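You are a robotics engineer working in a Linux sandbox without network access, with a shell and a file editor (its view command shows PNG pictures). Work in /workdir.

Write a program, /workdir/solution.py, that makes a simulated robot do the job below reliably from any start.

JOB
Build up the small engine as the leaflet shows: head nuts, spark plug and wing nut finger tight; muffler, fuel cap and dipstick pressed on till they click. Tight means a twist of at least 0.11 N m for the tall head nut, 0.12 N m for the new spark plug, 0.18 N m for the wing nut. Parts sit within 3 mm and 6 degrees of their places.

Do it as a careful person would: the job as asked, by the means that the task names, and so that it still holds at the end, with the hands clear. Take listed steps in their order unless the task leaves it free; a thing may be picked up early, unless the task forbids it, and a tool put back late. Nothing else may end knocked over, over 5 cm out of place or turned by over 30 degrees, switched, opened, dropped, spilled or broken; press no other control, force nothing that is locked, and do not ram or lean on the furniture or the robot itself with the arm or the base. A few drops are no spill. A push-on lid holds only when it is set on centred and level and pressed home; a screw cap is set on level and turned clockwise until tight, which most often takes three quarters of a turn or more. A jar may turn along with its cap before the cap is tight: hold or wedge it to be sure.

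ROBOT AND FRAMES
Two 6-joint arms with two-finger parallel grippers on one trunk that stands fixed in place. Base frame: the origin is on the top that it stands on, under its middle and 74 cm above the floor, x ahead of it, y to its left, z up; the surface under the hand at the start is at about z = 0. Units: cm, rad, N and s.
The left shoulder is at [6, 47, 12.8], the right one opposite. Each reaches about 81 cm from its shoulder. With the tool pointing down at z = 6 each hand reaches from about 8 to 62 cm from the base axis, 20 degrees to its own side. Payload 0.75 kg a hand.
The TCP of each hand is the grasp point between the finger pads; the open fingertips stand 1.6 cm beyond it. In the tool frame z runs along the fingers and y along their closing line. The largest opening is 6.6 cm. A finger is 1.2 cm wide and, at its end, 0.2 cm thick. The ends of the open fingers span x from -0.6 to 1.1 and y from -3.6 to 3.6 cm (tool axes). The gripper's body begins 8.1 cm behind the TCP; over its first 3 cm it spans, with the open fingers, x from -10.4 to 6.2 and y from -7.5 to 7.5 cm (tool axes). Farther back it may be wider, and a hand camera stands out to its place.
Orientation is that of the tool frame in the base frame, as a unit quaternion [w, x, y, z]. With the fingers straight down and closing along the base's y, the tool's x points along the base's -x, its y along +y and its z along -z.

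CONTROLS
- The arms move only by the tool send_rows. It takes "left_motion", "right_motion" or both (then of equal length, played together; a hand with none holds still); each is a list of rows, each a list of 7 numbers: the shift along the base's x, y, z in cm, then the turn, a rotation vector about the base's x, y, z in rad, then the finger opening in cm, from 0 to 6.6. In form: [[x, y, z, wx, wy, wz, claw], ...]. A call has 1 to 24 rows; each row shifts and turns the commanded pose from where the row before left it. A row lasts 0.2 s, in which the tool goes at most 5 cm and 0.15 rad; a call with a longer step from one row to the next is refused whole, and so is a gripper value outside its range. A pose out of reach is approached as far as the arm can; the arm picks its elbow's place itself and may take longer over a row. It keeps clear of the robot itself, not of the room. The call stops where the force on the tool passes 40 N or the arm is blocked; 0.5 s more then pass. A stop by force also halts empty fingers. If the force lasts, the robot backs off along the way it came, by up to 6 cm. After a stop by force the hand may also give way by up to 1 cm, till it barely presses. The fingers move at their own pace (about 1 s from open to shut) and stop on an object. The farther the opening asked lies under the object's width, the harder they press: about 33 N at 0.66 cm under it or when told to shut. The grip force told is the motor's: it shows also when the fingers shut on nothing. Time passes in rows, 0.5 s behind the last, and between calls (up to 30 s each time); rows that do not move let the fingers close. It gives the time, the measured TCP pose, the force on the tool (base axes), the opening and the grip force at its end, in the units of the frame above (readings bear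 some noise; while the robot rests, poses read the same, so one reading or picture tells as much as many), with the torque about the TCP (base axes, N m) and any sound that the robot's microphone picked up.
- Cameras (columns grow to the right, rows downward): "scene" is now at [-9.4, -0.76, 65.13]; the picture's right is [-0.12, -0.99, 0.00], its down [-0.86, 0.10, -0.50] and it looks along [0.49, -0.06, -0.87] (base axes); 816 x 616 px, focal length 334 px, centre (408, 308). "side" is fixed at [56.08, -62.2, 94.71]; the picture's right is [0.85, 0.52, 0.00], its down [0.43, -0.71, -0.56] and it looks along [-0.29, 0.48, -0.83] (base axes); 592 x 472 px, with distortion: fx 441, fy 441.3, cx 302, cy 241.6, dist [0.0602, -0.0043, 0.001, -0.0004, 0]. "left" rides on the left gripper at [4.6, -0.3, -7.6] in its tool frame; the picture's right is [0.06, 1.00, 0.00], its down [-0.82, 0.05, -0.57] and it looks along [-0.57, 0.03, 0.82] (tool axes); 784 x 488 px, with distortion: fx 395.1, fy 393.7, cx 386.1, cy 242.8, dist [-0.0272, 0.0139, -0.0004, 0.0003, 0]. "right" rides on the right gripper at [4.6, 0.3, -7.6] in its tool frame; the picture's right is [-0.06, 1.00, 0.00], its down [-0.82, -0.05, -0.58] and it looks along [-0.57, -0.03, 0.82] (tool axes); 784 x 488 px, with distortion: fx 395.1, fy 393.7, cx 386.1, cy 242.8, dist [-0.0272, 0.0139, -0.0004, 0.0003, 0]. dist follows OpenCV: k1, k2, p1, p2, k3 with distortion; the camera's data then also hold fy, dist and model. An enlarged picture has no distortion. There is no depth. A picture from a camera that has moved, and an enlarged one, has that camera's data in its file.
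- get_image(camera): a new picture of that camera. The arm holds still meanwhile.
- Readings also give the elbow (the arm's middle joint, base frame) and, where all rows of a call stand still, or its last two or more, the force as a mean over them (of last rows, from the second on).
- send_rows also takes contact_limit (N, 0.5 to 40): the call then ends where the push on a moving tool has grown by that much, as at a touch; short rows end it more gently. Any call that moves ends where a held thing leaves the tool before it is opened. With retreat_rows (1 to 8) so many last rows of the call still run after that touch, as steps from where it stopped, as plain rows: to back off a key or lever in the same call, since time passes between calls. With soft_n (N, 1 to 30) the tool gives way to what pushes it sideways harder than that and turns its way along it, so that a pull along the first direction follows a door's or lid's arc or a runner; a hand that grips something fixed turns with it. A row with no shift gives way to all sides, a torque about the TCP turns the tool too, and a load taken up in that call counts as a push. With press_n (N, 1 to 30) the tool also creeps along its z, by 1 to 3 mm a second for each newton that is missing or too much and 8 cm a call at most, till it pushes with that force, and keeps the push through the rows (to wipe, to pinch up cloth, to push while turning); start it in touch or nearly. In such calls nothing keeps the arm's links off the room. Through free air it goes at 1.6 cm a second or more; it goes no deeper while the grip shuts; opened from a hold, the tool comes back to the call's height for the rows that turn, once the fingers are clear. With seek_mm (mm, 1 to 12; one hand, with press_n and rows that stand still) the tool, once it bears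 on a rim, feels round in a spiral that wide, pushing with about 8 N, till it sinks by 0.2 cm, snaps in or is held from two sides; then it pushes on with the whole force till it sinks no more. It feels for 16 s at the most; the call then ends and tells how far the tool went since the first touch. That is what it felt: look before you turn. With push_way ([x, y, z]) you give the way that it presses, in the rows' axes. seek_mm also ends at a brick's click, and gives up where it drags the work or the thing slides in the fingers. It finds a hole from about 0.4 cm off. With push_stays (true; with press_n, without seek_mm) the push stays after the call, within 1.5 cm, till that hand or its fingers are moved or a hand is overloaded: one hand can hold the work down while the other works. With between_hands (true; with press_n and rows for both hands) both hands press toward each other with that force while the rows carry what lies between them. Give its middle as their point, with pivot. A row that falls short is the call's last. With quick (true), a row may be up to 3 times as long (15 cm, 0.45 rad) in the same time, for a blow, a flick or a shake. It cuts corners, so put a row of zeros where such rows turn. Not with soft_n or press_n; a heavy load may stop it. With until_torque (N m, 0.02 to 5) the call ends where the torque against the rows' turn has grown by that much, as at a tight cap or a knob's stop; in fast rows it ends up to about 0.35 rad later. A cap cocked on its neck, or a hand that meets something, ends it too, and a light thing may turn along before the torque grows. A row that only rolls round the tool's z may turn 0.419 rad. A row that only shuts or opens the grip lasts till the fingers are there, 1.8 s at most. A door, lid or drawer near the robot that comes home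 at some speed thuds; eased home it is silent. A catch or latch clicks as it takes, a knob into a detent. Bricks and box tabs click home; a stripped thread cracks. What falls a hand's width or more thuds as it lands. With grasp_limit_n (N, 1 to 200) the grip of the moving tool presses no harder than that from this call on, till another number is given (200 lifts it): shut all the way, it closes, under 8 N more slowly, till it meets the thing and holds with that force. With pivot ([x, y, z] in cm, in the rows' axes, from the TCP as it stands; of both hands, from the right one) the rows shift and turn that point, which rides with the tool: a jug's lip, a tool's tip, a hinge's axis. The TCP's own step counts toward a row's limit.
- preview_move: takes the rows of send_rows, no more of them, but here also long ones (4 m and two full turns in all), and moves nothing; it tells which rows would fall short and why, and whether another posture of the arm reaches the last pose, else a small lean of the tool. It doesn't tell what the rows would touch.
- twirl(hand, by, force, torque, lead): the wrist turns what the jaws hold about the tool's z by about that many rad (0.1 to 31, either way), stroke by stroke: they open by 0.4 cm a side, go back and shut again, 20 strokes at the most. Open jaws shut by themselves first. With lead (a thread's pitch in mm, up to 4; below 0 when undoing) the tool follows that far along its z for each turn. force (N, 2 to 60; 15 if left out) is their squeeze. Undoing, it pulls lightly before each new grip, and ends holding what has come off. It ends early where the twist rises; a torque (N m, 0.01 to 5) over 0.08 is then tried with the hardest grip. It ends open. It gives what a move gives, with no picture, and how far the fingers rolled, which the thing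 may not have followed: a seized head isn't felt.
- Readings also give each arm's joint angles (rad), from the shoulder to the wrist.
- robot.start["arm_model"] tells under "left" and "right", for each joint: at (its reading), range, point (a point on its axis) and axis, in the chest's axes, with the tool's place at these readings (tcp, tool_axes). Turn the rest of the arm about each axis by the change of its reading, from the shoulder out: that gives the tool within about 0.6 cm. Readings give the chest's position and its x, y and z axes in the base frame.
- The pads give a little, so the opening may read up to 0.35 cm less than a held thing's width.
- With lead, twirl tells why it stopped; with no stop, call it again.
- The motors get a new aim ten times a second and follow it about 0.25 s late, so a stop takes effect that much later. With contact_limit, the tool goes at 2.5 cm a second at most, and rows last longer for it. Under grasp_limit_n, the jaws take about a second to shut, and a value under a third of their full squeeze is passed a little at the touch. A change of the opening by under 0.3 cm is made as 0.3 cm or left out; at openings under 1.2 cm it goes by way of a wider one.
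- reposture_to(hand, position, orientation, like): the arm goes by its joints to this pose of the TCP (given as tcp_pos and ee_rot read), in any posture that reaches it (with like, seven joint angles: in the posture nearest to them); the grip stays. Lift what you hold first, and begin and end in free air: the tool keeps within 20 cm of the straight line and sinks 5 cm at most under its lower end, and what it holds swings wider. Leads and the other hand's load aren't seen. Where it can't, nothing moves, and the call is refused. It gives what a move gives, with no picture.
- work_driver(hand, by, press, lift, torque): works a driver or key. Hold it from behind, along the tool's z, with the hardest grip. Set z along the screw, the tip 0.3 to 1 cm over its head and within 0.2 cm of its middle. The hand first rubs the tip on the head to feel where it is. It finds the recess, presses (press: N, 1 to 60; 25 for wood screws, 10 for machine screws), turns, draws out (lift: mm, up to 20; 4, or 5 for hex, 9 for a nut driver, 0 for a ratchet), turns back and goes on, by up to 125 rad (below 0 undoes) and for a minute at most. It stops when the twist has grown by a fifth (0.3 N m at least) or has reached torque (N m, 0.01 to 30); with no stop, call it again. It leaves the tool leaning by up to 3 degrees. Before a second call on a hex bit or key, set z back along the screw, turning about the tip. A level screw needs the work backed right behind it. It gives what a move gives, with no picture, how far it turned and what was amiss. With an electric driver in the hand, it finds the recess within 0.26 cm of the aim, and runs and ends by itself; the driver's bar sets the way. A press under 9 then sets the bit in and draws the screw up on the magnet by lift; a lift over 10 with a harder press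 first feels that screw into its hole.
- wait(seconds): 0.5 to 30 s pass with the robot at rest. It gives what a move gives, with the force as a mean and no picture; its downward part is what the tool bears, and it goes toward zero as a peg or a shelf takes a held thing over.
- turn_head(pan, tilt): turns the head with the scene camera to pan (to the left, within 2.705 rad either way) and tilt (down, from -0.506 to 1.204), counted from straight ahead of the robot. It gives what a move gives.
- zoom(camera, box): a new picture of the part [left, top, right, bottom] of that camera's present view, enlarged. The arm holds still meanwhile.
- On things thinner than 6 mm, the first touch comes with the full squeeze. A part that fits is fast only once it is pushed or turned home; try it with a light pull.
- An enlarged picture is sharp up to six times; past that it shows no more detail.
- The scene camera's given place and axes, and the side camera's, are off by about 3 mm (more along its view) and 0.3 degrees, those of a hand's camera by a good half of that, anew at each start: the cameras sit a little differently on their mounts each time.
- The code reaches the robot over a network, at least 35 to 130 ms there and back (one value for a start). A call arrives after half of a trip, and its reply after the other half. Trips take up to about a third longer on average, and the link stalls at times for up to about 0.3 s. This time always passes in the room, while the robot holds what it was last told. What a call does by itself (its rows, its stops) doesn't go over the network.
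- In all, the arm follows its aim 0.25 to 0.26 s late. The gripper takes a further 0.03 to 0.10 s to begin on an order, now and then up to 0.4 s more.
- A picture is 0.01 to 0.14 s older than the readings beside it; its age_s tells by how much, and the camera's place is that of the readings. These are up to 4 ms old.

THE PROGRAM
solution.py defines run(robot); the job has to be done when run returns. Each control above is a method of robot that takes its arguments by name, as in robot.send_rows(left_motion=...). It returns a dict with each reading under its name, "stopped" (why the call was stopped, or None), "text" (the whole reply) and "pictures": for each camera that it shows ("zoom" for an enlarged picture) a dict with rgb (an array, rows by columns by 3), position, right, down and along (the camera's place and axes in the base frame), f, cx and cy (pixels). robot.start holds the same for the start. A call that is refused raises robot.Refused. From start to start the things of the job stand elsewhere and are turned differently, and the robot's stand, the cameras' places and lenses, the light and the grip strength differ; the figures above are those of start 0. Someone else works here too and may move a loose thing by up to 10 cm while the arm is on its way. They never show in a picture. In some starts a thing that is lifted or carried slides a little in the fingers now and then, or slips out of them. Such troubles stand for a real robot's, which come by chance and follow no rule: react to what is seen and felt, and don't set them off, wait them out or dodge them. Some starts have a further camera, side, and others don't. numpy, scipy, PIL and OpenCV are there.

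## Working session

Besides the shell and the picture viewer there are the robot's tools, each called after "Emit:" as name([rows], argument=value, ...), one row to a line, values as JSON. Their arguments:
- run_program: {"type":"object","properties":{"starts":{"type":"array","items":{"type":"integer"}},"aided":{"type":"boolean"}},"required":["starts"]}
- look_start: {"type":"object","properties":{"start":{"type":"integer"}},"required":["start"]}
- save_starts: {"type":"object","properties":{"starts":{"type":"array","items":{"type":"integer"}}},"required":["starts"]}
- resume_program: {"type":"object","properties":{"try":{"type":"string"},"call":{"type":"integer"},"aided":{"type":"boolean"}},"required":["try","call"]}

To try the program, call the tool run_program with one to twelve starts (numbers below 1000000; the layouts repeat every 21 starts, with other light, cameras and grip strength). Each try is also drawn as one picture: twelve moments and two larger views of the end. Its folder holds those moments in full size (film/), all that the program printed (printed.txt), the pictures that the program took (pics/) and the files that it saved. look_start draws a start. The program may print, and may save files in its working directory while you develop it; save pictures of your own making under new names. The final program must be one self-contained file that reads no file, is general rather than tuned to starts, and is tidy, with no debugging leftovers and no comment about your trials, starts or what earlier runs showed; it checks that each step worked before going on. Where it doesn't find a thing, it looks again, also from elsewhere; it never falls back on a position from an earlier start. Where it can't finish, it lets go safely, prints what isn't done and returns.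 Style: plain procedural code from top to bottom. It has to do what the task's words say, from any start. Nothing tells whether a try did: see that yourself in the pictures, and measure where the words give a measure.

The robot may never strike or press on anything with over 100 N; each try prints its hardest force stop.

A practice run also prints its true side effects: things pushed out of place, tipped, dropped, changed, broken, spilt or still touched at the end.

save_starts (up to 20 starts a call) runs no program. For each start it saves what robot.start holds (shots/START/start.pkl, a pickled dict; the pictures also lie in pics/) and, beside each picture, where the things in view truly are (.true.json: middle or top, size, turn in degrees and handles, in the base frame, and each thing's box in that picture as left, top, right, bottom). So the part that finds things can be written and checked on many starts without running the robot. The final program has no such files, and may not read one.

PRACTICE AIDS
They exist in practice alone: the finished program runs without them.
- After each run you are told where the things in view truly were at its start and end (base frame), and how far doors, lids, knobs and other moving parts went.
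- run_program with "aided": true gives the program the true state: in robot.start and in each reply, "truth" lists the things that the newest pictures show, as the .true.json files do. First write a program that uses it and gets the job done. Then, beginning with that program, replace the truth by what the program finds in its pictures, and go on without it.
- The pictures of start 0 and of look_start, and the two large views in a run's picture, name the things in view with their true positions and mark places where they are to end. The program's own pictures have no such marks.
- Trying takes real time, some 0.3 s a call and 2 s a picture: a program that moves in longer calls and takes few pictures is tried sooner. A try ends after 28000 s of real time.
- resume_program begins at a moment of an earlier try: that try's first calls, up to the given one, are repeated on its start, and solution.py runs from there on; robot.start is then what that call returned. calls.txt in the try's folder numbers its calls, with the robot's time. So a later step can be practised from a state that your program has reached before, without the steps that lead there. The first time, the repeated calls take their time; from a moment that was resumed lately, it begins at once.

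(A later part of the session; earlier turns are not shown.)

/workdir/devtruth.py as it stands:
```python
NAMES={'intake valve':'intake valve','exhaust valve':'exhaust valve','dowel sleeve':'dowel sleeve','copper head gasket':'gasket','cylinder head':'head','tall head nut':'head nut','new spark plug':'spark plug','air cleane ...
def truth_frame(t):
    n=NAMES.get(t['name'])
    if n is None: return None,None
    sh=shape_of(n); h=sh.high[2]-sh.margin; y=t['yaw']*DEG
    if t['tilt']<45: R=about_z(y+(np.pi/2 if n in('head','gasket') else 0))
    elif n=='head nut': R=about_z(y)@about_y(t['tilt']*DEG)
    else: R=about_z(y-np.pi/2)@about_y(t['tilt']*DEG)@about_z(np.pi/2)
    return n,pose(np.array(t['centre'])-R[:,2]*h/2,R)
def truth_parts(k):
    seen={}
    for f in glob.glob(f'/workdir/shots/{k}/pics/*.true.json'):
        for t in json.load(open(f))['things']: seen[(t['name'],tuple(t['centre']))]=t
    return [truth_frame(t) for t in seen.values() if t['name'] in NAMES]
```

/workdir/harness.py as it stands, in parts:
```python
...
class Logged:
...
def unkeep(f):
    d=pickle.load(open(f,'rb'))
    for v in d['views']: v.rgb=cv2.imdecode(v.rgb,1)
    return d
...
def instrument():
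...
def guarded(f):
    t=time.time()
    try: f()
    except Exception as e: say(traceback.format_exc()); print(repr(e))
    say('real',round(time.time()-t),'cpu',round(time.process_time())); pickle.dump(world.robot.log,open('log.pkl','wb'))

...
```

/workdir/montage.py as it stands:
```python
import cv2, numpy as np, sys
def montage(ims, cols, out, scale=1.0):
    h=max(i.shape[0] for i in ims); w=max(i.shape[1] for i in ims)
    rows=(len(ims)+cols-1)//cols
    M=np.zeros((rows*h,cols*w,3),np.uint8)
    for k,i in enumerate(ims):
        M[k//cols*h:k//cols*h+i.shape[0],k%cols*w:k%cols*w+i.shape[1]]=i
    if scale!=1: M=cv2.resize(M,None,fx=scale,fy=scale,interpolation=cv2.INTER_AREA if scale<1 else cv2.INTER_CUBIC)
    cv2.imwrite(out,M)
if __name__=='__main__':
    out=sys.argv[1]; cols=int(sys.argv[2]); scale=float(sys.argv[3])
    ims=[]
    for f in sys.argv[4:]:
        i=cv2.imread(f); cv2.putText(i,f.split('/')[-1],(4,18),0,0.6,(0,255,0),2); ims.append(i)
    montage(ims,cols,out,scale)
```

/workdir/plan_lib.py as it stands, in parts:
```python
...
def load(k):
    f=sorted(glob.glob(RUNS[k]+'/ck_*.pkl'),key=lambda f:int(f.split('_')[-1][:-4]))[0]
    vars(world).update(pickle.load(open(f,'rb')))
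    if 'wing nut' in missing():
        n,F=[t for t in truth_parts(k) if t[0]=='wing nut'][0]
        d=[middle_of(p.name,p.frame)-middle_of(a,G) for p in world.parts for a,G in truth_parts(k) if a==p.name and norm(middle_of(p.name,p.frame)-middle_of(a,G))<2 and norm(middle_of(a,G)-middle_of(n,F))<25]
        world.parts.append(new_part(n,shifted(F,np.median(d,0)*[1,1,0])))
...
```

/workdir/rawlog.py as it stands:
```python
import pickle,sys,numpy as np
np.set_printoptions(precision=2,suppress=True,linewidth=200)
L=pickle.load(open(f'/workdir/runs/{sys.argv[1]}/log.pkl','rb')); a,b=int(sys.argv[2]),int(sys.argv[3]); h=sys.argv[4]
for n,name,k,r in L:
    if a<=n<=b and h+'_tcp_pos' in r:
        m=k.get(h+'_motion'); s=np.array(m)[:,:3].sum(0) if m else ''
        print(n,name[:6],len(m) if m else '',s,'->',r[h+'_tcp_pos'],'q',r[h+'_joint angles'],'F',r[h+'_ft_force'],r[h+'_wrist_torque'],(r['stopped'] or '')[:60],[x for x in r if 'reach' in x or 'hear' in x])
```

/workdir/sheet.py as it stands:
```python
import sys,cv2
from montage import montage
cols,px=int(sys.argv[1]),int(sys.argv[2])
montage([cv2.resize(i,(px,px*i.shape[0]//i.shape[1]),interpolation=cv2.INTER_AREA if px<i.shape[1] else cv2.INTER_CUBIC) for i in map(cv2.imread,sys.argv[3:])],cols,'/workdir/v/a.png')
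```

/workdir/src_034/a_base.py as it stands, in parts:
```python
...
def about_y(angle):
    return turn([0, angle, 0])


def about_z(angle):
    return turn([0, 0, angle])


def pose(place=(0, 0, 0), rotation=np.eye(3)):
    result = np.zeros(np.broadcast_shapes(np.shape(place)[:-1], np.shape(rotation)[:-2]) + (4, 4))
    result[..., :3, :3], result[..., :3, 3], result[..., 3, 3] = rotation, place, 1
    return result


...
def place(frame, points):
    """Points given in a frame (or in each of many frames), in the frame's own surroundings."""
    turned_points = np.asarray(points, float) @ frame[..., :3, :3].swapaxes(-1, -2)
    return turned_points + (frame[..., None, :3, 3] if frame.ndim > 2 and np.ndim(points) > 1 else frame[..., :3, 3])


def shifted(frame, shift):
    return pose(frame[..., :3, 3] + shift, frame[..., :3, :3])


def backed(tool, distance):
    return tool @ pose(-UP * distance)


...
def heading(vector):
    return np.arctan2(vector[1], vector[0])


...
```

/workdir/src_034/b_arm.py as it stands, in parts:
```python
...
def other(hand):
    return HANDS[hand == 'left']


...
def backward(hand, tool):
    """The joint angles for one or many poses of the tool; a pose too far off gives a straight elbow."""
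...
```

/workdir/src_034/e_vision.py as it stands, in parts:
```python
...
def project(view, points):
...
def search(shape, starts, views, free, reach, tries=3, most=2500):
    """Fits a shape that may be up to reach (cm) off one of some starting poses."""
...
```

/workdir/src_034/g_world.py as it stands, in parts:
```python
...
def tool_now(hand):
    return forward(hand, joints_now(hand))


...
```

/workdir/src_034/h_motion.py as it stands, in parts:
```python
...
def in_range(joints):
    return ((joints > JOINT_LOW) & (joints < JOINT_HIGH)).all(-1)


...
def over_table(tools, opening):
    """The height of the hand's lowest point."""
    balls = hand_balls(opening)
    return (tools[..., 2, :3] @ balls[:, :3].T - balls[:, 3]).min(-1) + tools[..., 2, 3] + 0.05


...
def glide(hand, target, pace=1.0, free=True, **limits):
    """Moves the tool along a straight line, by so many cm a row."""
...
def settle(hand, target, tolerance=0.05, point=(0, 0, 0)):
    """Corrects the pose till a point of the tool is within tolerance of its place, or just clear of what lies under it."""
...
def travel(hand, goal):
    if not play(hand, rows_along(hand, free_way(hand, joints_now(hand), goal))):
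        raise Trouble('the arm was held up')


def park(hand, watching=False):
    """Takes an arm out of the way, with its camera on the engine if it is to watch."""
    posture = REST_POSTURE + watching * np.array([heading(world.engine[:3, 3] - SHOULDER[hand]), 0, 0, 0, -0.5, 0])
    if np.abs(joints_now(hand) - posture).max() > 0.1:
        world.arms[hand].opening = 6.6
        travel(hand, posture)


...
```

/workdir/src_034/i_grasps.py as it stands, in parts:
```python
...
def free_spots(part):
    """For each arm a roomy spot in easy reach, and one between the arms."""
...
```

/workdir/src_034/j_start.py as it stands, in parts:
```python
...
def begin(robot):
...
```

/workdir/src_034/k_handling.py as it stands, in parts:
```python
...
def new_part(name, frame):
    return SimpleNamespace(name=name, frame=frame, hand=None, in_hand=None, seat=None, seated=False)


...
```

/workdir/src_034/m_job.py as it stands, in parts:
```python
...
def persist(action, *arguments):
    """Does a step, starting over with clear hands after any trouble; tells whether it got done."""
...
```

```bash
cd /workdir && cat > t_roll.py <<'E'
import re,glob,numpy as np,sys
np.set_printoptions(precision=2,suppress=True,linewidth=170)
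S=[(-3.0,4.0),(3.6,-4.0),(3.0,4.0),(-3.6,-4.0),(0,-1.2),(-3,-10.5)]
for f in sorted(sum((glob.glob(f'runs/{r}_start*/log.txt') for r in sys.argv[1:]),[])):
    cur=[]
    for l in open(f):
        m=re.search(r'\[(\d+)\|.*roll (\S+)/(\S+) twist (\S+) w=(\S+) \[(.*?)\]',l)
        if m:
            p=np.array(m[6].split(),float); d=np.linalg.norm(p[:2]-np.array(S),axis=1); cur.append((int(m[1]),d.argmin(),d.min(),p[2],float(m[4]),float(m[5]),float(m[2])))
        elif 'seated' in l and cur:
            c=np.array(cur); print(f[5:-8],int(c[0,0]),int(c[0,1]),'lat max %.2f last %.2f'%(c[:,2].max(),c[-1,2]),'z',c[:,3],'tw',c[-2:,4],'w',c[-1,5],'sum %.1f'%c[:,6].sum()); cur=[]
E
python3 t_roll.py 034 | cut -c1-190
```

```text
034_start2 513 0 lat max 0.14 last 0.12 z [20.7  20.62 20.44 20.31 20.22 20.04 19.99 19.9 ] tw [0.13 0.4 ] w 1.41 sum 33.9
034_start2 612 1 lat max 0.10 last 0.05 z [21.04 20.67 20.29 20.87 20.17 20.13 20.17 19.7  19.71 20.1 ] tw [0.16 0.51] w 1.43 sum 33.2
034_start2 714 2 lat max 0.18 last 0.03 z [20.8  20.32 20.62 20.53 20.17 19.96 20.14 19.96] tw [0.15 0.51] w 1.41 sum 34.0
034_start2 820 3 lat max 0.14 last 0.08 z [20.81 20.62 20.32 20.14 20.09 20.19 19.96 19.95 19.98 19.98] tw [0.29 0.42] w 1.41 sum 34.3
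034_start2 927 4 lat max 0.63 last 0.63 z [19.71] tw [0.46] w 1.89 sum 4.2
034_start2 957 4 lat max 0.30 last 0.20 z [20.9  20.4  20.18 20.09 20.08 19.97 20.12 20.12] tw [0.12 0.43] w 1.98 sum 21.8
034_start2 1192 5 lat max 0.31 last 0.15 z [21.3  20.83 20.8  20.85 20.84 20.83 20.72 20.77 20.4  20.49 20.48 20.43 20.37 20.37 20.36 20.36] tw [0.39 0.45] w 1.78 sum 40.4
034_start5 568 0 lat max 0.18 last 0.04 z [20.39 20.69 20.51 20.46 20.29 20.11 20.11 19.87] tw [0.13 0.43] w 1.42 sum 33.9
034_start5 664 1 lat max 0.14 last 0.10 z [20.73 20.61 20.41 20.26 20.18 20.06 20.06 19.98] tw [0.1 0.4] w 1.42 sum 34.0
034_start5 761 2 lat max 0.24 last 0.03 z [20.26 20.47 20.46 20.23 20.13 20.11 20.27 20.23 20.3  20.27] tw [0.23 0.51] w 1.42 sum 33.9
034_start5 861 3 lat max 0.26 last 0.08 z [20.48 20.43 20.3  20.24 20.19 20.1  20.07 19.96] tw [0.12 0.4 ] w 1.42 sum 34.0
034_start5 953 4 lat max 0.17 last 0.08 z [20.86 20.22 20.12 20.   19.92 19.88 19.88 19.87] tw [0.31 0.34] w 2.23 sum 22.0
034_start5 1139 5 lat max 0.23 last 0.23 z [20.82 20.75 20.78 20.39 20.45 20.47 20.48 20.5  20.47 20.39 20.29 20.29 20.3  20.3  20.3  20.3 ] tw [0.3  0.57] w 1.82 sum 40.3
034_start8 532 0 lat max 0.18 last 0.11 z [20.53 20.43 20.27 20.46 20.06 19.96 19.89 19.95 19.95] tw [0.24 0.36] w 1.39 sum 34.0
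034_start8 620 1 lat max 0.26 last 0.07 z [20.64 20.49 20.41 20.29 20.16 20.07 20.01 19.89 19.88] tw [0.31 0.37] w 1.39 sum 34.0
034_start8 709 2 lat max 0.15 last 0.04 z [20.23 20.6  20.32 20.81 20.41 20.05 20.07 20.08] tw [0.09 0.52] w 1.42 sum 34.0
034_start8 810 3 lat max 0.21 last 0.05 z [20.69 20.65 20.54 20.43 20.32 20.12 20.05 19.96 19.84] tw [0.16 0.51] w 1.42 sum 33.6
034_start8 898 4 lat max 0.13 last 0.05 z [20.42 20.31 20.25 19.98 20.03 19.94 19.94 19.93] tw [0.31 0.36] w 2.24 sum 22.1
034_start8 1136 5 lat max 0.21 last 0.21 z [20.86 20.85 20.82 20.84 20.79 20.74 20.7  20.69 20.59 20.57 20.56 20.54 20.47 20.49 20.5  20.52] tw [0.24 0.95] w 2.05 sum 40.5
034_start9 446 0 lat max 0.13 last 0.08 z [20.55 20.51 20.28 20.27 20.15 19.9  19.87 19.85 19.84 19.85] tw [0.29 0.35] w 1.39 sum 34.0
034_start9 537 1 lat max 0.20 last 0.02 z [20.98 20.77 20.38 20.26 20.26 19.83 19.64 19.63 19.83 19.83 19.83] tw [0.27 0.36] w 1.43 sum 33.7
034_start9 647 2 lat max 0.16 last 0.07 z [20.61 20.56 20.51 20.34 20.46 20.16 20.01 19.98 19.97 19.97 19.95] tw [0.19 0.44] w 1.39 sum 34.2
034_start9 755 3 lat max 0.21 last 0.03 z [20.88 20.81 20.84 20.21 20.47 20.3  20.18 20.   19.97] tw [0.07 0.46] w 1.43 sum 33.6
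034_start9 859 4 lat max 0.16 last 0.12 z [20.7  20.39 20.06 20.01 20.04 19.96 19.96 19.95] tw [0.31 0.37] w 2.24 sum 22.1
034_start9 1056 5 lat max 0.33 last 0.33 z [20.78 20.81 20.81 20.77 20.72 20.68 20.72 20.63 20.6  20.53 20.52 20.31 20.32 20.33 20.33] tw [0.34 0.37] w 1.77 sum 39.8
```

```bash
cd /workdir && cat > t_roll2.py <<'E'
import re,glob,numpy as np,sys,pickle
np.set_printoptions(precision=2,suppress=True,linewidth=170)
S=[(-3.0,4.0),(3.6,-4.0),(3.0,4.0),(-3.6,-4.0),(0,-1.2),(-3,-10.5)]
out=[]
for f in sorted(sum((glob.glob(f'runs/{r}_start*/log.txt') for r in sys.argv[1:]),[])):
    cur=[]; L={l[0]:l for l in pickle.load(open(f[:-3]+'pkl','rb'))}
    for l in open(f):
        m=re.search(r'\[(\d+)\|.*roll (\S+)/(\S+) twist (\S+) w=(\S+) \[(.*?)\] (\S+)',l)
        if m:
            p=np.array(m[6].split(),float); d=np.linalg.norm(p[:2]-np.array(S),axis=1); cur.append((int(m[1]),d.argmin(),d.min(),p[2],float(m[4]),float(m[5]),float(m[2]),float(m[7])))
        elif 'seated' in l and cur:
            c=np.array(cur); e=L[int(c[0,0])]; h=[k for k in e[2] if 'motion' in k]; h=h[0][:-7] if h else e[2]['hand']; q=e[3][h+'_joint angles']
            z=c[:,3]+(np.cumsum(c[:,6])*.0199)
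            out.append((q[3],f"{f[5:-8]} {int(c[0,0])} seat {int(c[0,1])} q2 {q[3]:.2f} lean {np.median(c[:,7]):.1f} lat {c[:,2].max():.2f} zspread {np.ptp(z):.2f} n {len(c)} sum {c[:,6].sum():.1f} last {c[-1,4]}")); cur=[]
for q,s in sorted(out): print(s)
E
python3 t_roll2.py 029 034 | head -32; SKIP='xxx' ./lg 034_start8 1170 1186 | grep roll;  python3 rawlog.py 034_start8 1178 1185 right | cut -c1-170
```

```text
029_start3 618 seat 1 q2 0.36 lean 2.3 lat 0.43 zspread 1.81 n 9 sum 33.5 last 0.35
034_start9 537 seat 1 q2 0.43 lean 3.8 lat 0.20 zspread 0.82 n 11 sum 33.7 last 0.36
029_start0 542 seat 1 q2 0.44 lean 3.8 lat 0.12 zspread 0.90 n 8 sum 33.9 last 0.43
034_start2 927 seat 4 q2 0.44 lean 0.4 lat 0.63 zspread 0.00 n 1 sum 4.2 last 0.46
034_start2 612 seat 1 q2 0.44 lean 3.9 lat 0.10 zspread 0.95 n 10 sum 33.2 last 0.51
029_start7 462 seat 1 q2 0.45 lean 3.6 lat 0.16 zspread 1.17 n 9 sum 33.5 last 0.37
029_start10 705 seat 2 q2 0.46 lean 0.5 lat 0.24 zspread 0.42 n 9 sum 33.6 last 0.45
034_start2 957 seat 4 q2 0.48 lean 0.3 lat 0.30 zspread 0.62 n 8 sum 21.8 last 0.43
029_start0 880 seat 4 q2 0.50 lean 0.3 lat 0.28 zspread 0.25 n 7 sum 21.5 last 0.39
029_start3 972 seat 4 q2 0.51 lean 0.4 lat 0.22 zspread 1.04 n 6 sum 21.9 last 0.37
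034_start5 761 seat 2 q2 0.52 lean 1.8 lat 0.24 zspread 0.62 n 10 sum 33.9 last 0.51
034_start9 859 seat 4 q2 0.53 lean 1.4 lat 0.16 zspread 0.43 n 8 sum 22.1 last 0.37
034_start8 709 seat 2 q2 0.61 lean 0.7 lat 0.15 zspread 0.89 n 8 sum 34.0 last 0.52
029_start7 794 seat 4 q2 0.62 lean 0.4 lat 0.14 zspread 0.51 n 8 sum 22.3 last 0.37
034_start9 755 seat 3 q2 0.74 lean 1.0 lat 0.21 zspread 0.53 n 9 sum 33.6 last 0.46
029_start7 698 seat 3 q2 0.75 lean 0.1 lat 0.15 zspread 0.30 n 9 sum 34.0 last 0.37
029_start0 770 seat 3 q2 0.75 lean 0.9 lat 0.16 zspread 0.63 n 8 sum 34.0 last 0.37
034_start2 820 seat 3 q2 0.75 lean 0.5 lat 0.14 zspread 0.36 n 10 sum 34.3 last 0.42
029_start3 764 seat 2 q2 0.78 lean 0.9 lat 0.22 zspread 0.44 n 8 sum 33.9 last 0.48
034_start9 647 seat 2 q2 0.80 lean 0.8 lat 0.16 zspread 0.24 n 11 sum 34.2 last 0.44
029_start3 854 seat 3 q2 0.81 lean 0.2 lat 0.15 zspread 0.70 n 9 sum 34.2 last 0.51
029_start0 663 seat 2 q2 0.81 lean 1.1 lat 0.13 zspread 0.47 n 10 sum 34.5 last 0.36
034_start2 714 seat 2 q2 0.84 lean 0.5 lat 0.18 zspread 0.42 n 8 sum 34.0 last 0.51
029_start10 526 seat 0 q2 0.86 lean 0.6 lat 0.20 zspread 0.74 n 10 sum 33.9 last 0.34
029_start7 578 seat 2 q2 0.89 lean 0.2 lat 0.16 zspread 0.68 n 8 sum 34.0 last 0.47
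034_start5 568 seat 0 q2 0.90 lean 0.6 lat 0.18 zspread 0.40 n 8 sum 33.9 last 0.43
034_start8 532 seat 0 q2 0.93 lean 0.3 lat 0.18 zspread 0.30 n 9 sum 34.0 last 0.36
034_start9 446 seat 0 q2 1.05 lean 0.5 lat 0.13 zspread 0.20 n 10 sum 34.0 last 0.35
029_start0 430 seat 0 q2 1.06 lean 0.7 lat 0.15 zspread 0.10 n 9 sum 34.3 last 0.47
029_start3 532 seat 0 q2 1.06 lean 0.8 lat 0.20 zspread 0.06 n 10 sum 34.1 last 0.3
034_start2 513 seat 0 q2 1.07 lean 0.6 lat 0.14 zspread 0.23 n 8 sum 33.9 last 0.4
029_start10 610 seat 1 q2 1.08 lean 0.9 lat 0.14 zspread 0.36 n 9 sum 34.0 last 0.33
[1174|1591s] roll 0.30/0.30 twist 0.19 w=1.65 [-3.03 -10.58 20.54] 0.7
[1178|1598s] roll 0.30/0.30 twist 0.21 w=1.78 [-2.84 -10.39 20.47] 0.6
[1179|1599s] roll 0.29/0.30 twist 0.30 w=1.75 [-2.92 -10.31 20.49] 0.5
[1180|1599s] roll 0.08/0.08 twist 0.24 w=1.72 [-2.94 -10.32 20.5] 0.5
[1183|1602s] roll 0.27/0.30 twist 0.95 w=2.05 [-2.86 -10.34 20.52] 0.9
1178 send_r 1 [0. 0. 0.] -> [28.76, -17.45, 21.53] q [0.906, 0.024, 0.0, 1.583, 0.017, 1.503, -0.812] F [1.3, 3.4, -1.2] [0.09, -0.14, 0.21]  []
1179 send_r 1 [0. 0. 0.] -> [28.68, -17.38, 21.55] q [0.906, 0.024, 0.0, 1.583, 0.019, 1.501, -0.52] F [3.2, 4.3, -0.1] [-0.01, 0.11, 0.3]  []
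1180 send_r 1 [0. 0. 0.] -> [28.66, -17.38, 21.56] q [0.906, 0.024, 0.0, 1.585, 0.021, 1.501, -0.442] F [2.5, 1.7, 0.1] [0.09, -0.07, 0.24]  []
1181 send_r 1 [0. 0. 0.] -> [28.63, -17.47, 21.58] q [0.908, 0.024, 0.0, 1.585, 0.017, 1.506, -0.353] F [1.0, 1.9, 1.9] [0.03, -0.07, 0.14] stopped in row 1 (right hand):
1182 repost   -> [28.65, -17.49, 21.58] q [0.908, 0.024, 0.0, 1.585, 0.016, 1.506, -0.353] F [0.9, 0.5, -0.5] [-0.1, 0.16, 0.01]  []
1183 send_r 1 [0. 0. 0.] -> [28.73, -17.4, 21.58] q [0.908, 0.024, 0.0, 1.585, 0.014, 1.501, -0.082] F [1.6, -2.4, -0.4] [0.12, -0.02, 0.95]  []
1184 send_r 2 [0. 0. 0.] -> [28.63, -17.45, 21.59] q [0.908, 0.024, 0.0, 1.583, 0.017, 1.506, -0.339] F [-1.3, -1.6, -1.9] [0.03, -0.11, -0.11]  []
1185 send_r 4 [0.09 0.13 2.68] -> [28.61, -17.39, 24.35] q [0.908, 0.028, 0.0, 1.489, 0.019, 1.599, -0.342] F [-6.6, -7.4, -6.4] [0.03, -0.11, -0.04]  []
```

```bash
cd /workdir && SKIP='engine \|^    \|^  File\|preview\|blob\|found with\|checkpoint' W=200 ./lg 034_start8 345 395; python3 rawlog.py 034_start8 349 360 left | cut -c1-150; SKIP='engine \|^    \|^  File\|preview\|blob\|found with\|checkpoint' W=200 ./lg 034_start5 360 410;
```

```text
[345|417s] seated dowel sleeve 0.01 0.58 n 210 at [-0. 0.01 -0.02] tilt 0.3
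[345|417s] truth [(([0.61, 0.02, -0.03]), 16.0, 75.0, 0)]
[345|417s] STEP gasket
[345|417s] plan gasket at [42.4 21.4 1.2] 2.09 left lean 23 [-3.52 1.15 0.1] [-0.5 0.3 2. -0.5 0.8 1.4] [-1.1 0.5 1. -0.2 1.2 0.5]
[348|425s] part gasket 0.77 n 279 off [-0. 0.03 -0.04] [-0.1 -0.2 -0.1]
[351|428s] settle 2 calls [0.06 0.02 0.01] 0.32
[352|428s] part gasket 0.74 n 560 off [0.01 0.02 -0.04] [-0.1 -0.2 -0.1]
[353|430s] settle 0 calls [-0.03 0.06 -0.05] 0.17
[354|430s] part gasket 0.72 n 820 off [0.02 0.01 -0.06] [-0.2 -0.1 -0.1]
[360|438s] settle 5 calls [0.01 0.04 0.52] 0.32
[360|438s] TROUBLE the fingers do not get down to the gasket ['bring:231', 'take:164']
[361|442s] STEP gasket
[361|442s] plan gasket at [42.4 21.4 1.2] 2.41 left lean 30 [3.52 1.15 0.1] [-0.3 0.4 1.8 -0.7 0.8 1.6] [-1. 0.6 1. -0.3 1.2 0.7]
[363|447s] part gasket 0.84 n 259 off [0.87 -0.36 -0.03] [-0.1 -0.2 0.1]
[367|451s] settle 3 calls [0.04 -0.04 0.02] 0.19
[368|451s] part gasket 0.60 n 501 off [0.84 -0.37 -0.06] [0.4 0.3 -0.5]
[369|454s] settle 0 calls [0.02 0.02 -0.04] 0.53
[370|454s] part gasket 0.65 n 718 off [0.85 -0.38 -0.05] [-0. -0.1 -0.1]
[376|462s] settle 5 calls [-0.03 -0.01 0.52] 0.13
[376|462s] TROUBLE the fingers do not get down to the gasket ['bring:231', 'take:164']
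[377|467s] STEP gasket
[377|467s] plan gasket at [43.2 21. 1.2] 2.90 left lean 23 [-3.52 1.15 0.1] [-0.5 0.3 2. -0.5 0.8 1.4] [-1.1 0.5 1. -0.2 1.2 0.5]
[379|471s] part gasket 0.76 n 284 off [0.24 -0.28 -0.07] [0. -0. 0.4]
[383|475s] settle 3 calls [-0.05 0.01 -0.04] 0.32
[384|475s] part gasket 0.72 n 562 off [0.24 -0.28 -0.03] [0.1 -0. 0.3]
[388|480s] settle 3 calls [0.06 -0. -0.04] 0.1
[389|480s] part gasket 0.69 n 824 off [0.24 -0.27 -0.06] [0.2 0.2 0.4]
[392|485s] settle 2 calls [0.05 0. -0.02] 0.22
[393|487s] fingers (0,) w=2.24 g=12.5 F=[1.0, 0.5, 4.0] M=[0.15, 0.06, -0.04]
[395|489s] held gasket 0.76 (0.76/0.76) n 209 off [-0.01 0.11 -0.01] [-0.2 -0.2 0.1] w=2.24
349 send_r 4 [-0.22 -1.16 -3.33] -> [39.58, 24.2, 5.39] q [0.424, 0.183, 0.0, 2.016, 0.524, 0.777, -1.468] F [1.2, 1.0, 4.0] [0.07, 0.11, 0.01]  []
350 repost   -> [39.52, 24.13, 5.42] q [0.426, 0.182, 0.0, 2.016, 0.52, 0.778, -1.464] F [1.0, 1.2, -5.2] [-0.05, 0.01, -0.06]  []
351 repost   -> [39.58, 24.05, 5.49] q [0.428, 0.18, 0.0, 2.016, 0.52, 0.773, -1.463] F [6.7, -2.5, -3.4] [0.04, 0.08, -0.13]  []
353 send_r 3 [-0.3  -0.6  -2.87] -> [39.55, 23.34, 3.57] q [0.449, 0.229, 0.0, 2.021, 0.539, 0.723, -1.475] F [0.8, 0.2, 3.6] [0.06, 0.13, 0.02]  []
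355 send_r 2 [ 0.42 -0.49 -0.45] -> [39.87, 23.01, 3.36] q [0.45, 0.239, 0.0, 2.021, 0.564, 0.7, -1.489] F [-7.0, 5.2, 10.0] [0.12, 0.04, 0.03]  []
356 repost   -> [39.88, 22.97, 3.35] q [0.452, 0.241, 0.0, 2.016, 0.557, 0.703, -1.489] F [-3.1, 2.6, 8.6] [0.05, -0.07, -0.05]  []
357 repost   -> [39.88, 22.91, 3.32] q [0.452, 0.243, 0.0, 2.018, 0.562, 0.7, -1.494] F [-3.9, 3.0, 12.0] [0.02, -0.31, -0.02]  []
358 repost   -> [39.89, 22.9, 3.31] q [0.452, 0.243, 0.0, 2.016, 0.56, 0.702, -1.492] F [-4.2, 2.9, 16.3] [0.0, -0.38, -0.06]  []
359 repost   -> [39.72, 22.98, 3.41] q [0.454, 0.239, 0.0, 2.016, 0.55, 0.714, -1.487] F [7.2, -1.7, -4.8] [-0.08, -0.11, 0.01]  []
360 repost   -> [39.63, 23.01, 3.38] q [0.454, 0.239, 0.0, 2.016, 0.548, 0.717, -1.473] F [-0.8, 1.1, 4.3] [-0.06, -0.16, -0.03]  []
[360|446s] seated dowel sleeve 0.01 0.58 n 215 at [-0.02 -0.02 -0.03] tilt 0.5
[360|446s] truth [(([-0.01, -0.14, 0.03]), 16.0, -16.0, 0)]
[360|446s] STEP gasket
[360|446s] plan gasket at [40.4 25.1 1.2] 2.14 left lean 23 [-3.52 1.15 0.1] [-0.3 0.2 2. -0.5 0.9 1.9] [-1.1 0.5 1. -0.2 1.3 0.5]
[363|454s] part gasket 0.82 n 283 off [0.06 0.1 -0.1] [0.1 -0.3 0.1]
[366|458s] settle 2 calls [0.03 -0.01 0.06] 0.21
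[367|458s] part gasket 0.80 n 567 off [0.05 0.09 -0.09] [0.3 -0.2 0.1]
[369|460s] settle 1 calls [-0.03 0.04 -0.03] 0.17
[370|460s] part gasket 0.80 n 828 off [0.06 0.09 -0.09] [0.3 -0.3 0.1]
[375|467s] settle 4 calls [0.08 -0.01 0.69] 0.12
[375|467s] TROUBLE the fingers do not get down to the gasket ['bring:231', 'take:164']
[376|472s] STEP gasket
[376|472s] plan gasket at [40.5 25.2 1.2] 2.44 left lean 30 [3.52 1.15 0.1] [-0.3 0.4 1.8 -0.6 1.1 1.9] [-1. 0.6 0.9 -0.3 1.2 0.7]
[378|477s] part gasket 0.81 n 246 off [0.19 -0.34 -0.08] [-0.2 -0.2 0.4]
[382|481s] settle 3 calls [0.09 0.01 0.01] 0.38
[383|481s] part gasket 0.71 n 497 off [0.17 -0.33 -0.07] [-0.1 0. 0.3]
[390|488s] settle 6 calls [0.05 -0. 0.08] 0.11
[391|488s] part gasket 0.63 n 718 off [0.13 -0.34 -0.1] [-0.2 0.2 0.3]
[396|496s] settle 4 calls [-0.01 -0.02 0.86] 0.17
[396|496s] TROUBLE the fingers do not get down to the gasket ['bring:231', 'take:164']
[397|501s] STEP gasket
[397|501s] plan gasket at [40.6 24.8 1.2] 2.94 left lean 23 [-3.52 1.15 0.1] [-0.4 0.2 2. -0.5 0.9 1.8] [-1.1 0.5 1. -0.2 1.3 0.5]
[399|506s] part gasket 0.82 n 289 off [-0.2 -0.47 -0.08] [0.2 -0.2 -0.2]
[402|509s] settle 2 calls [0.08 0.03 0.04] 0.14
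[403|509s] part gasket 0.81 n 569 off [-0.2 -0.48 -0.08] [0.2 -0.2 -0.2]
[405|513s] settle 1 calls [0.06 -0.05 -0.] 0.3
[406|513s] part gasket 0.78 n 834 off [-0.2 -0.48 -0.07] [0.3 -0.2 -0.1]
[409|519s] settle 2 calls [0.06 -0.01 0.02] 0.14
[410|520s] fingers (0,) w=2.23 g=12.7 F=[-2.2, -0.5, 1.8] M=[0.06, -0.22, 0.11]
```

```bash
cd /workdir && SKIP='engine \|^    \|^  File\|preview\|blob\|found with\|checkpoint' W=200 ./lg 034_start5 197 360 | grep -v "part \|settle" | cut -c1-140; SKIP='engine \|^    \|^  File\|preview\|blob\|found with\|checkpoint' W=200 ./lg 034_start9 682 700
```

```text
[197|262s] seated dowel sleeve 0.03 0.55 n 195 at [0. 0.02 0.07] tilt 0.5
[197|262s] truth [(([-0.04, -0.21, -0.07]), 16.0, 63.0, 0)]
[197|262s] STEP dowel sleeve
[216|271s] survey: dipstick[36 -42] spark plug[38 -38] head[20 33] gasket[40 25] muffler[27 20] element[19 -24] lid[24 -55] fuel cap[58 2] h
[216|271s] plan dowel sleeve at [28.7 11.7 -0.] 2.52 left lean 38 [0. 0. 0.85] [-1.3 0.3 2.1 1. 0.7 -1.9] [-1.1 0.6 0.9 0.1 0.9 -0.1]
[233|310s] fingers (0,) w=1.08 g=32.9 F=[2.5, -4.8, 0.7] M=[0.08, 0.04, 0.01]
[235|311s] held dowel sleeve 0.77 (0.77/0.77) n 69 off [-0. 0.05 0.03] [-0.6 -1.3 0.5] w=1.08
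[240|318s] held dowel sleeve 0.71 (0.71/0.71) n 118 off [0.03 -0. 0.01] [0.2 -1.1 -0.2] w=1.08
[245|321s] held dowel sleeve 0.71 (0.71/0.71) n 117 off [0. -0. 0.01] [0. -0.2 -0.] w=1.08
[253|328s] over seat [0.02 -0. 3.66] w=1.08 g=33.1 F=[10.2, -20.8, 5.5] M=[0.18, 0.1, -0.09]
[257|330s] held dowel sleeve 0.72 (0.72/0.73) n 118 off [-0.01 0.01 0.] [-0.1 0.4 0.] w=1.08
[265|338s] over seat [0. -0.01 3.92] w=1.08 g=32.9 F=[7.8, -15.8, 4.8] M=[0.21, 0.01, -0.02]
[269|339s] held dowel sleeve 0.71 (0.71/0.71) n 118 off [0.02 -0.01 0.01] [0.1 -0.3 -0.1] w=1.08
[271|342s] over seat [0.3 0.05 3.92] w=1.08 g=33.2 F=[9.8, -18.5, 6.3] M=[0.14, 0.1, -0.09]
[275|343s] held dowel sleeve 0.72 (0.72/0.71) n 117 off [-0. 0. -0.01] [0. -0.2 -0.] w=1.08
[283|350s] over seat [-0.18 -0.03 4.17] w=1.08 g=33.5 F=[9.7, -19.2, 4.9] M=[0.19, 0.08, -0.04]
[287|351s] held dowel sleeve 0.72 (0.72/0.72) n 118 off [0.01 0.02 0.01] [-0. 0.2 0.] w=1.08
[295|359s] over seat [-0.01 0.02 3.68] w=1.08 g=32.8 F=[10.3, -19.1, 4.4] M=[0.15, 0.07, -0.06]
[299|360s] held dowel sleeve 0.71 (0.71/0.71) n 118 off [-0.01 -0.02 0.] [0.1 -0.2 -0.1] w=1.08
[307|369s] over seat [-0.04 -0. 3.36] w=1.08 g=32.2 F=[10.4, -22.4, 5.3] M=[0.12, 0.05, 0.08]
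[308|371s] over seat [0.03 -0.03 1.4] w=1.08 g=33.1 F=[9.2, -16.4, 4.6] M=[0.27, 0.04, -0.01]
[309|373s] TROUBLE the dowel sleeve does not go in ['bring:232', 'lower_into:198']
[313|392s] fingers (2.18,) w=2.16 g=0.1 F=[-1.3, 0.9, -0.7] M=[0.0, -0.14, 0.03]
[316|401s] STEP dowel sleeve
[316|401s] plan dowel sleeve at [19. 13.5 0.] 1.50 right lean 15 [0. 0. 0.85] [1.4 0.9 0.8 -0.2 1.2 0.8] [0.9 0.2 1.5 -0. 1.2 0.1]
[341|427s] fingers (0,) w=1.08 g=33.0 F=[-1.6, -11.2, 1.3] M=[0.09, 0.05, 0.06]
[343|428s] held dowel sleeve 0.65 (0.65/0.68) n 61 off [0.02 -0.07 -0.] [-0.3 0.1 0.1] w=1.08
[348|436s] held dowel sleeve 0.67 (0.67/0.69) n 61 off [0. 0.01 -0.02] [0.2 0.1 -0.] w=1.08
[352|437s] held dowel sleeve 0.67 (0.67/0.70) n 61 off [0.03 0.03 -0.01] [0.2 0.1 -0.1] w=1.08
[354|440s] over seat [0.04 0.11 3.36] w=1.08 g=33.5 F=[-1.2, 1.3, 4.6] M=[-0.14, 0.11, -0.09]
[355|443s] over seat [0.04 0.12 0.78] w=1.08 g=32.6 F=[-0.5, 1.1, 3.7] M=[-0.06, 0.13, 0.02]
[356|444s] fingers (2.18,) w=2.18 g=0.0 F=[0.0, 0.8, 3.9] M=[-0.02, 0.14, 0.08]
[360|446s] seated dowel sleeve 0.01 0.58 n 215 at [-0.02 -0.02 -0.03] tilt 0.5
[360|446s] truth [(([-0.01, -0.14, 0.03]), 16.0, -16.0, 0)]
[360|446s] STEP gasket
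[360|446s] plan gasket at [40.4 25.1 1.2] 2.14 left lean 23 [-3.52 1.15 0.1] [-0.3 0.2 2. -0.5 0.9 1.9] [-1.1 0.5 1. -0.2 1.3 0.5]
[682|962s] seated head nut -0.02 0.72 n 532 at [-0.01 0.01 -0.02] tilt 0.2
[682|962s] truth [(([0.19, 0.08, -0.09]), 19.6, 29.0, 0), (([-5.81, 0.08, -0.09]), 19.6, 175.0, 0)]
[682|962s] STEP head nut
[682|962s] plan head nut at [22.4 1. 1.1] 4.32 right lean 60 [0. 0. 1.9] [1.3 0.3 2.1 -1.2 0.2 1.] [1.5 0.5 1.2 -1. 1.6 -1.4]
[682|962s] plan head nut at [22.4 1. 1.1] 4.06 right lean 92 [0. 0. 1.4] [1.4 0.6 1.5 -0.5 1.1 1.7] [1.4 0.2 2.1 -0.1 0.6 0.6]
[685|976s] part head nut 0.74 n 212 off [-0.01 -0.01 -0.02] [0.2 -0.1 0.1]
[687|979s] settle 1 calls [-0.05 -0.03 -0.03] 0.52
[688|979s] part head nut 0.72 n 424 off [0.03 0.02 -0.05] [0.5 -0.1 -0.]
[693|984s] settle 4 calls [-0.03 -0.04 -0.04] 0.29
[694|984s] part head nut 0.73 n 634 off [0.02 -0. -0.04] [0.3 -0.1 -0.]
[698|988s] settle 3 calls [0.01 0.03 0.39] 0.41
[698|988s] TROUBLE the fingers do not get down to the head nut ['bring:231', 'take:164']
[700|995s] STEP head nut
[700|995s] plan head nut at [22.4 1. 1.1] 5.04 right lean 60 [0. 0. 1.9] [1.3 0.3 2.1 -1.2 0.2 1.1] [1.5 0.5 1.2 -1. 1.6 -1.4]
[700|995s] plan head nut at [22.4 1. 1.1] 4.09 right lean 88 [0. 0. 1.4] [1.4 0.5 1.6 -0.6 1. 1.8] [1.3 0.2 2.1 0. 0.6 0.5]
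```

```bash
cd /workdir && rm -f v/a.png; python3 sheet.py 3 400 runs/034_start8/ov/0354_* runs/034_start8/ov/0370_* runs/034_start8/ov/0389_* runs/034_start5/ov/0370_* runs/034_start5/ov/0391_* runs/034_start5/ov/0406_*
```

```text
(no output)
```

View /workdir/v/a.png

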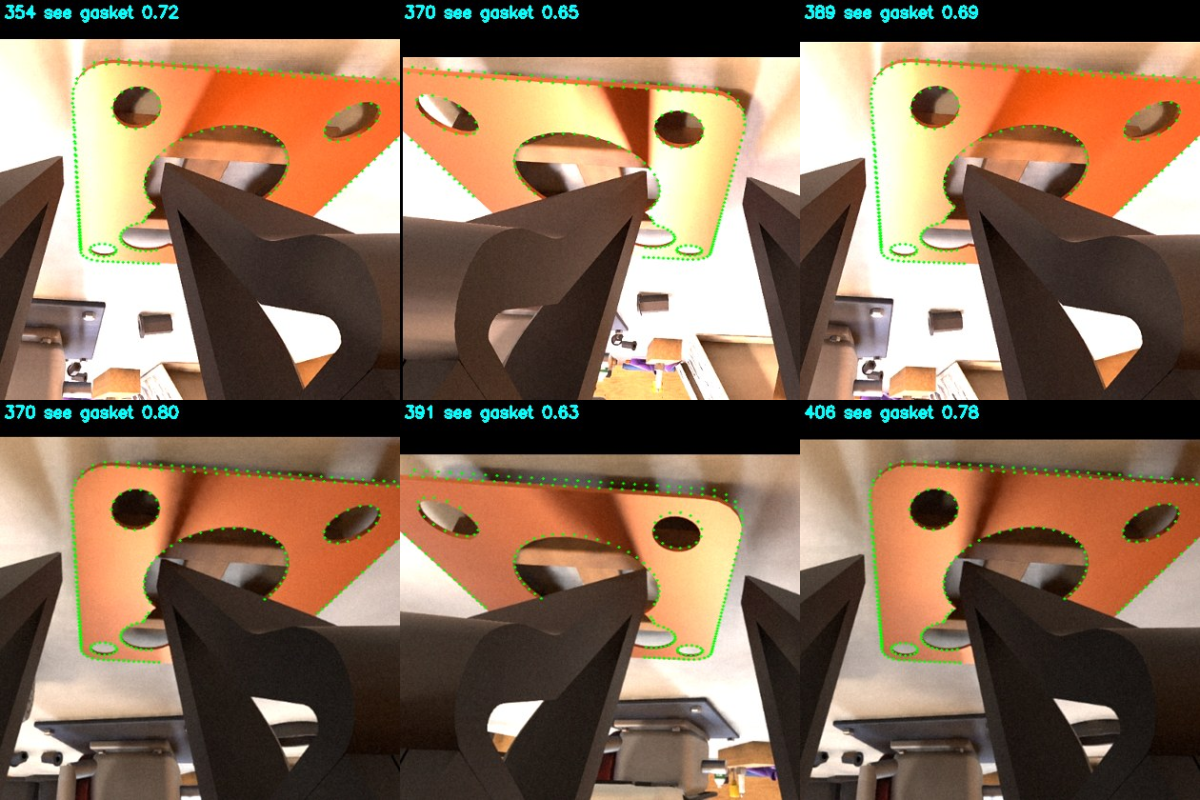

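```bash
cd /workdir && for f in runs/0{2[5-9],3*}_start*/log.txt; do awk -v f=${f:5:11} '/plan gasket/{p=$0; s=""} /settle/{if(p)s=$0} /fingers \(0|TROUBLE/{if(p&&s){sub(/.*plan gasket at/,"",p); sub(/.*settle/,"",s); print f,p,"|",s,($0~/TROUBLE/?"FAIL":"ok")}; p=""}' $f; done | sed 's/  */ /g; s/\[ /[/g' | awk -F'[][]' '{print $1,$3,"["$4"]",$9,"["$10"]",$11}' | cut -c1-130
```

```text
025_start4/   1.72 left lean 0  [-0.4 0.2 2. 0. 0.9 0.9]  0.42 ok [] 
025_start7/   1.71 left lean 0  [-0.4 0.4 1.7 -0. 1. 1. ]  0.33 ok [] 
025_start7/   1.67 left lean 0  [-0.4 0.4 1.7 -0. 1. 1. ]  0.27 ok [] 
025_start7/   1.53 left lean 0  [-0.4 0.4 1.7 -0. 1.1 1. ]  0.26 ok [] 
025_start7/   1.71 left lean 0  [-0.4 0.4 1.6 -0. 1.1 1. ]  0.18 ok [] 
029_start0/   1.71 left lean 0  [-0.5 0.5 1.6 -0. 1.1 0.9]  0.4 ok [] 
029_start10   2.27 left lean 22  [-0.4 0.6 1.5 -0.4 1. 1.5]  0.28 ok [] 
029_start10   2.66 left lean 30  [-0.3 0.9 1. -0.5 1.2 1.5]  0.25 ok [] 
029_start3/   1.71 left lean 0  [-0.5 0.2 2. -0. 0.9 1.1]  0.23 ok [] 
029_start7/   1.71 left lean 0  [-0.4 0.4 1.7 -0. 1. 1. ]  0.29 ok [] 
032_start2/   1.69 left lean 0  [-3.52 1.15 0.1 ]  | 3 calls  [0. 0.06 0.47]  0.26 FAIL
032_start2/   2.06 left lean 7  [3.52 1.15 0.1 ]  | 1 calls  [0.02 -0.05 -0.02]  0.19 ok
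033_start2/   1.66 left lean 8  [3.52 1.15 0.1 ]  | 7 calls  [0.03 -0.05 -0.09]  0.23 ok
034_start1/   1.76 left lean 8  [-3.52 1.15 0.1 ]  | 7 calls  [-0.19 0.15 -0.28]  0.6 ok
034_start2/   1.66 left lean 8  [3.52 1.15 0.1 ]  | 1 calls  [-0.03 0.02 0.01]  0.12 ok
034_start5/   2.14 left lean 23  [-3.52 1.15 0.1 ]  | 4 calls  [0.08 -0.01 0.69]  0.12 FAIL
034_start5/   2.44 left lean 30  [3.52 1.15 0.1 ]  | 4 calls  [-0.01 -0.02 0.86]  0.17 FAIL
034_start5/   2.94 left lean 23  [-3.52 1.15 0.1 ]  | 2 calls  [0.06 -0.01 0.02]  0.14 ok
034_start8/   2.09 left lean 23  [-3.52 1.15 0.1 ]  | 5 calls  [0.01 0.04 0.52]  0.32 FAIL
034_start8/   2.41 left lean 30  [3.52 1.15 0.1 ]  | 5 calls  [-0.03 -0.01 0.52]  0.13 FAIL
034_start8/   2.90 left lean 23  [-3.52 1.15 0.1 ]  | 2 calls  [0.05 0. -0.02]  0.22 ok
034_start9/   1.53 left lean 0  [-3.52 1.15 0.1 ]  | 0 calls  [-0.03 0.03 0.01]  0.14 ok
```

```bash
cd /workdir && cat > t_st2.py <<'E'
exec(open('/workdir/dev.py').read())
ims=[]
for f in ['runs/034_start8/views/0348_see_gasket.pkl','runs/034_start5/views/0363_see_gasket.pkl']+sorted(glob.glob('runs/034_start9/views/*see_gasket.pkl'))[:1]+sorted(glob.glob('runs/034_start2/views/*see_gasket.pkl'))[:1]:
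    d=unkeep(f); v=d['views'][0]; G=d['frame']
    # rectified at the height of the stand's top
    x,y=np.meshgrid(np.arange(-6,6,0.025),np.arange(6.5,-6.5,-0.025))
    px=project(v,place(G,np.dstack([x,y,0*x]).reshape(-1,3))).reshape(*x.shape,2).astype(np.float32)
    im=cv2.remap(v.rgb[:,:,::-1],px,None,cv2.INTER_CUBIC)
    for yy in (2.13,2.97,-1.38,-2.22,1.15):
        r=int((6.5-yy)/0.025); im[r,::6]=(0,255,0)
    for xx in (-.8,.8): im[::6,int((xx+6)/.025)]=(0,255,0)
    ims.append(im)
cv2.imwrite('v/a.png',np.vstack([np.hstack(ims[:2]),np.hstack(ims[2:])]))
E
rm -f v/a.png; python3 t_st2.py
```

```text
(no output)
```

View /workdir/v/a.png

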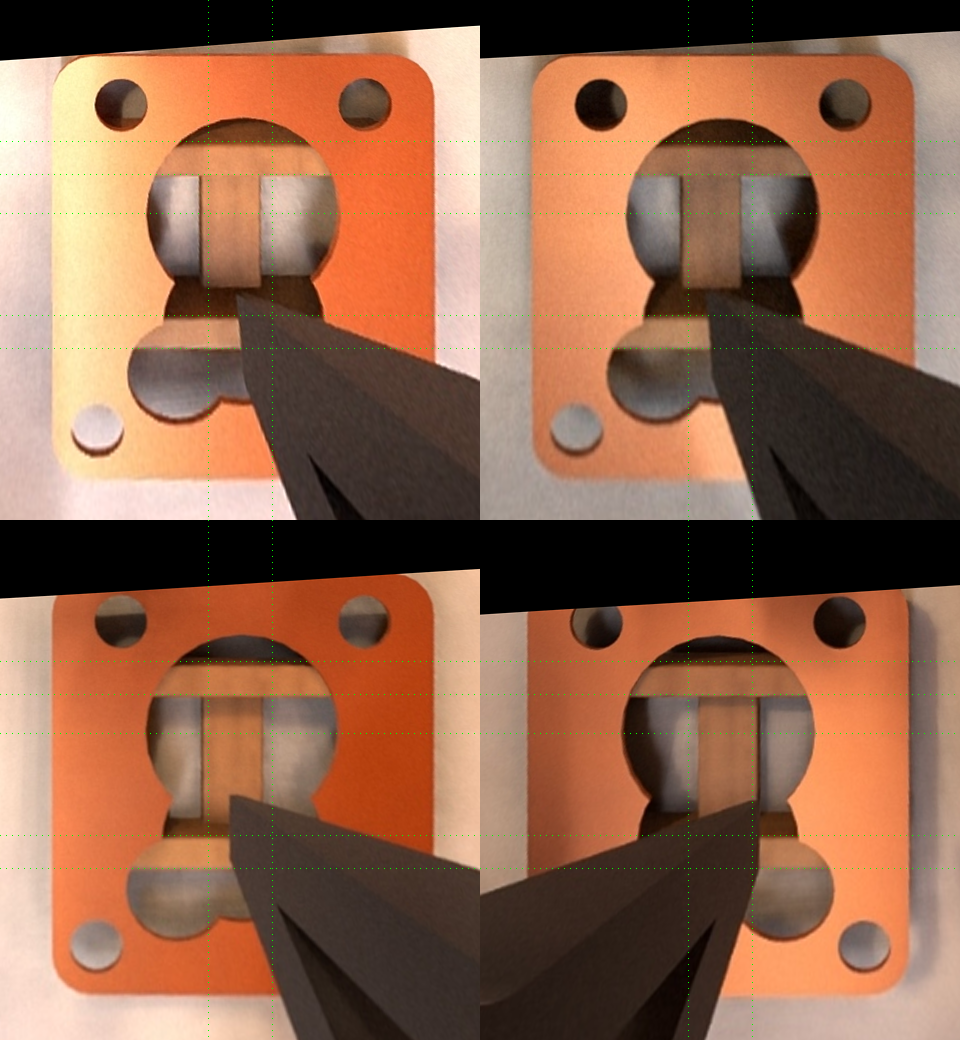

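```bash
cd /workdir && cat > solution.py <<'F'
import sys; sys.path.insert(0,'/workdir')
exec(open('/workdir/dev.py').read())
def job(robot):
    begin(Logged(robot)); persist(get_ready)
    dummy=new_part('lid',pose((30,30,0)))
    for hand,spot in zip(HANDS,free_spots(dummy)):
        park(other(hand))
        for opening in (3.0,):
          for lean,flip in [(0,0),(12,0),(24,0),(36,0),(50,0),(0,1),(12,1),(24,1),(36,1),(50,1)]:
            side=heading(spot-SHOULDER[hand][:2])
            R=about_z(side)@about_y(np.pi-lean*DEG)@about_z(flip*2.95)
            T=backed(pose((*spot,0),R),1.6); T=shifted(T,-UP*(over_table(T,opening)-0.05))
            world.arms[hand].opening=opening
            try:
                q=backward(hand,shifted(T,UP*3))
                if not in_range(q): continue
                travel(hand,q); glide(hand,shifted(T,UP*1.0),0.6); settle(hand,shifted(T,UP*1.0),0.1)
                out=[]
                for d in (0.4,0.0,-0.4,-0.8):
                    glide(hand,shifted(T,UP*d),0.2,False); out.append((round(over_table(tool_now(hand),opening)-0.05,2),world.reading[hand+'_ft_force'][2]))
                print(hand,lean,'x low' if T[2,0]<0 else '-x low',*[f'{a} ({b})' for a,b in out])
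                glide(hand,shifted(T,UP*3),0.6)
            except Trouble as e: print(e)
        park(hand)
def run(robot):
    instrument()
    guarded(lambda: job(robot))
F
```

```text
(no output)
```

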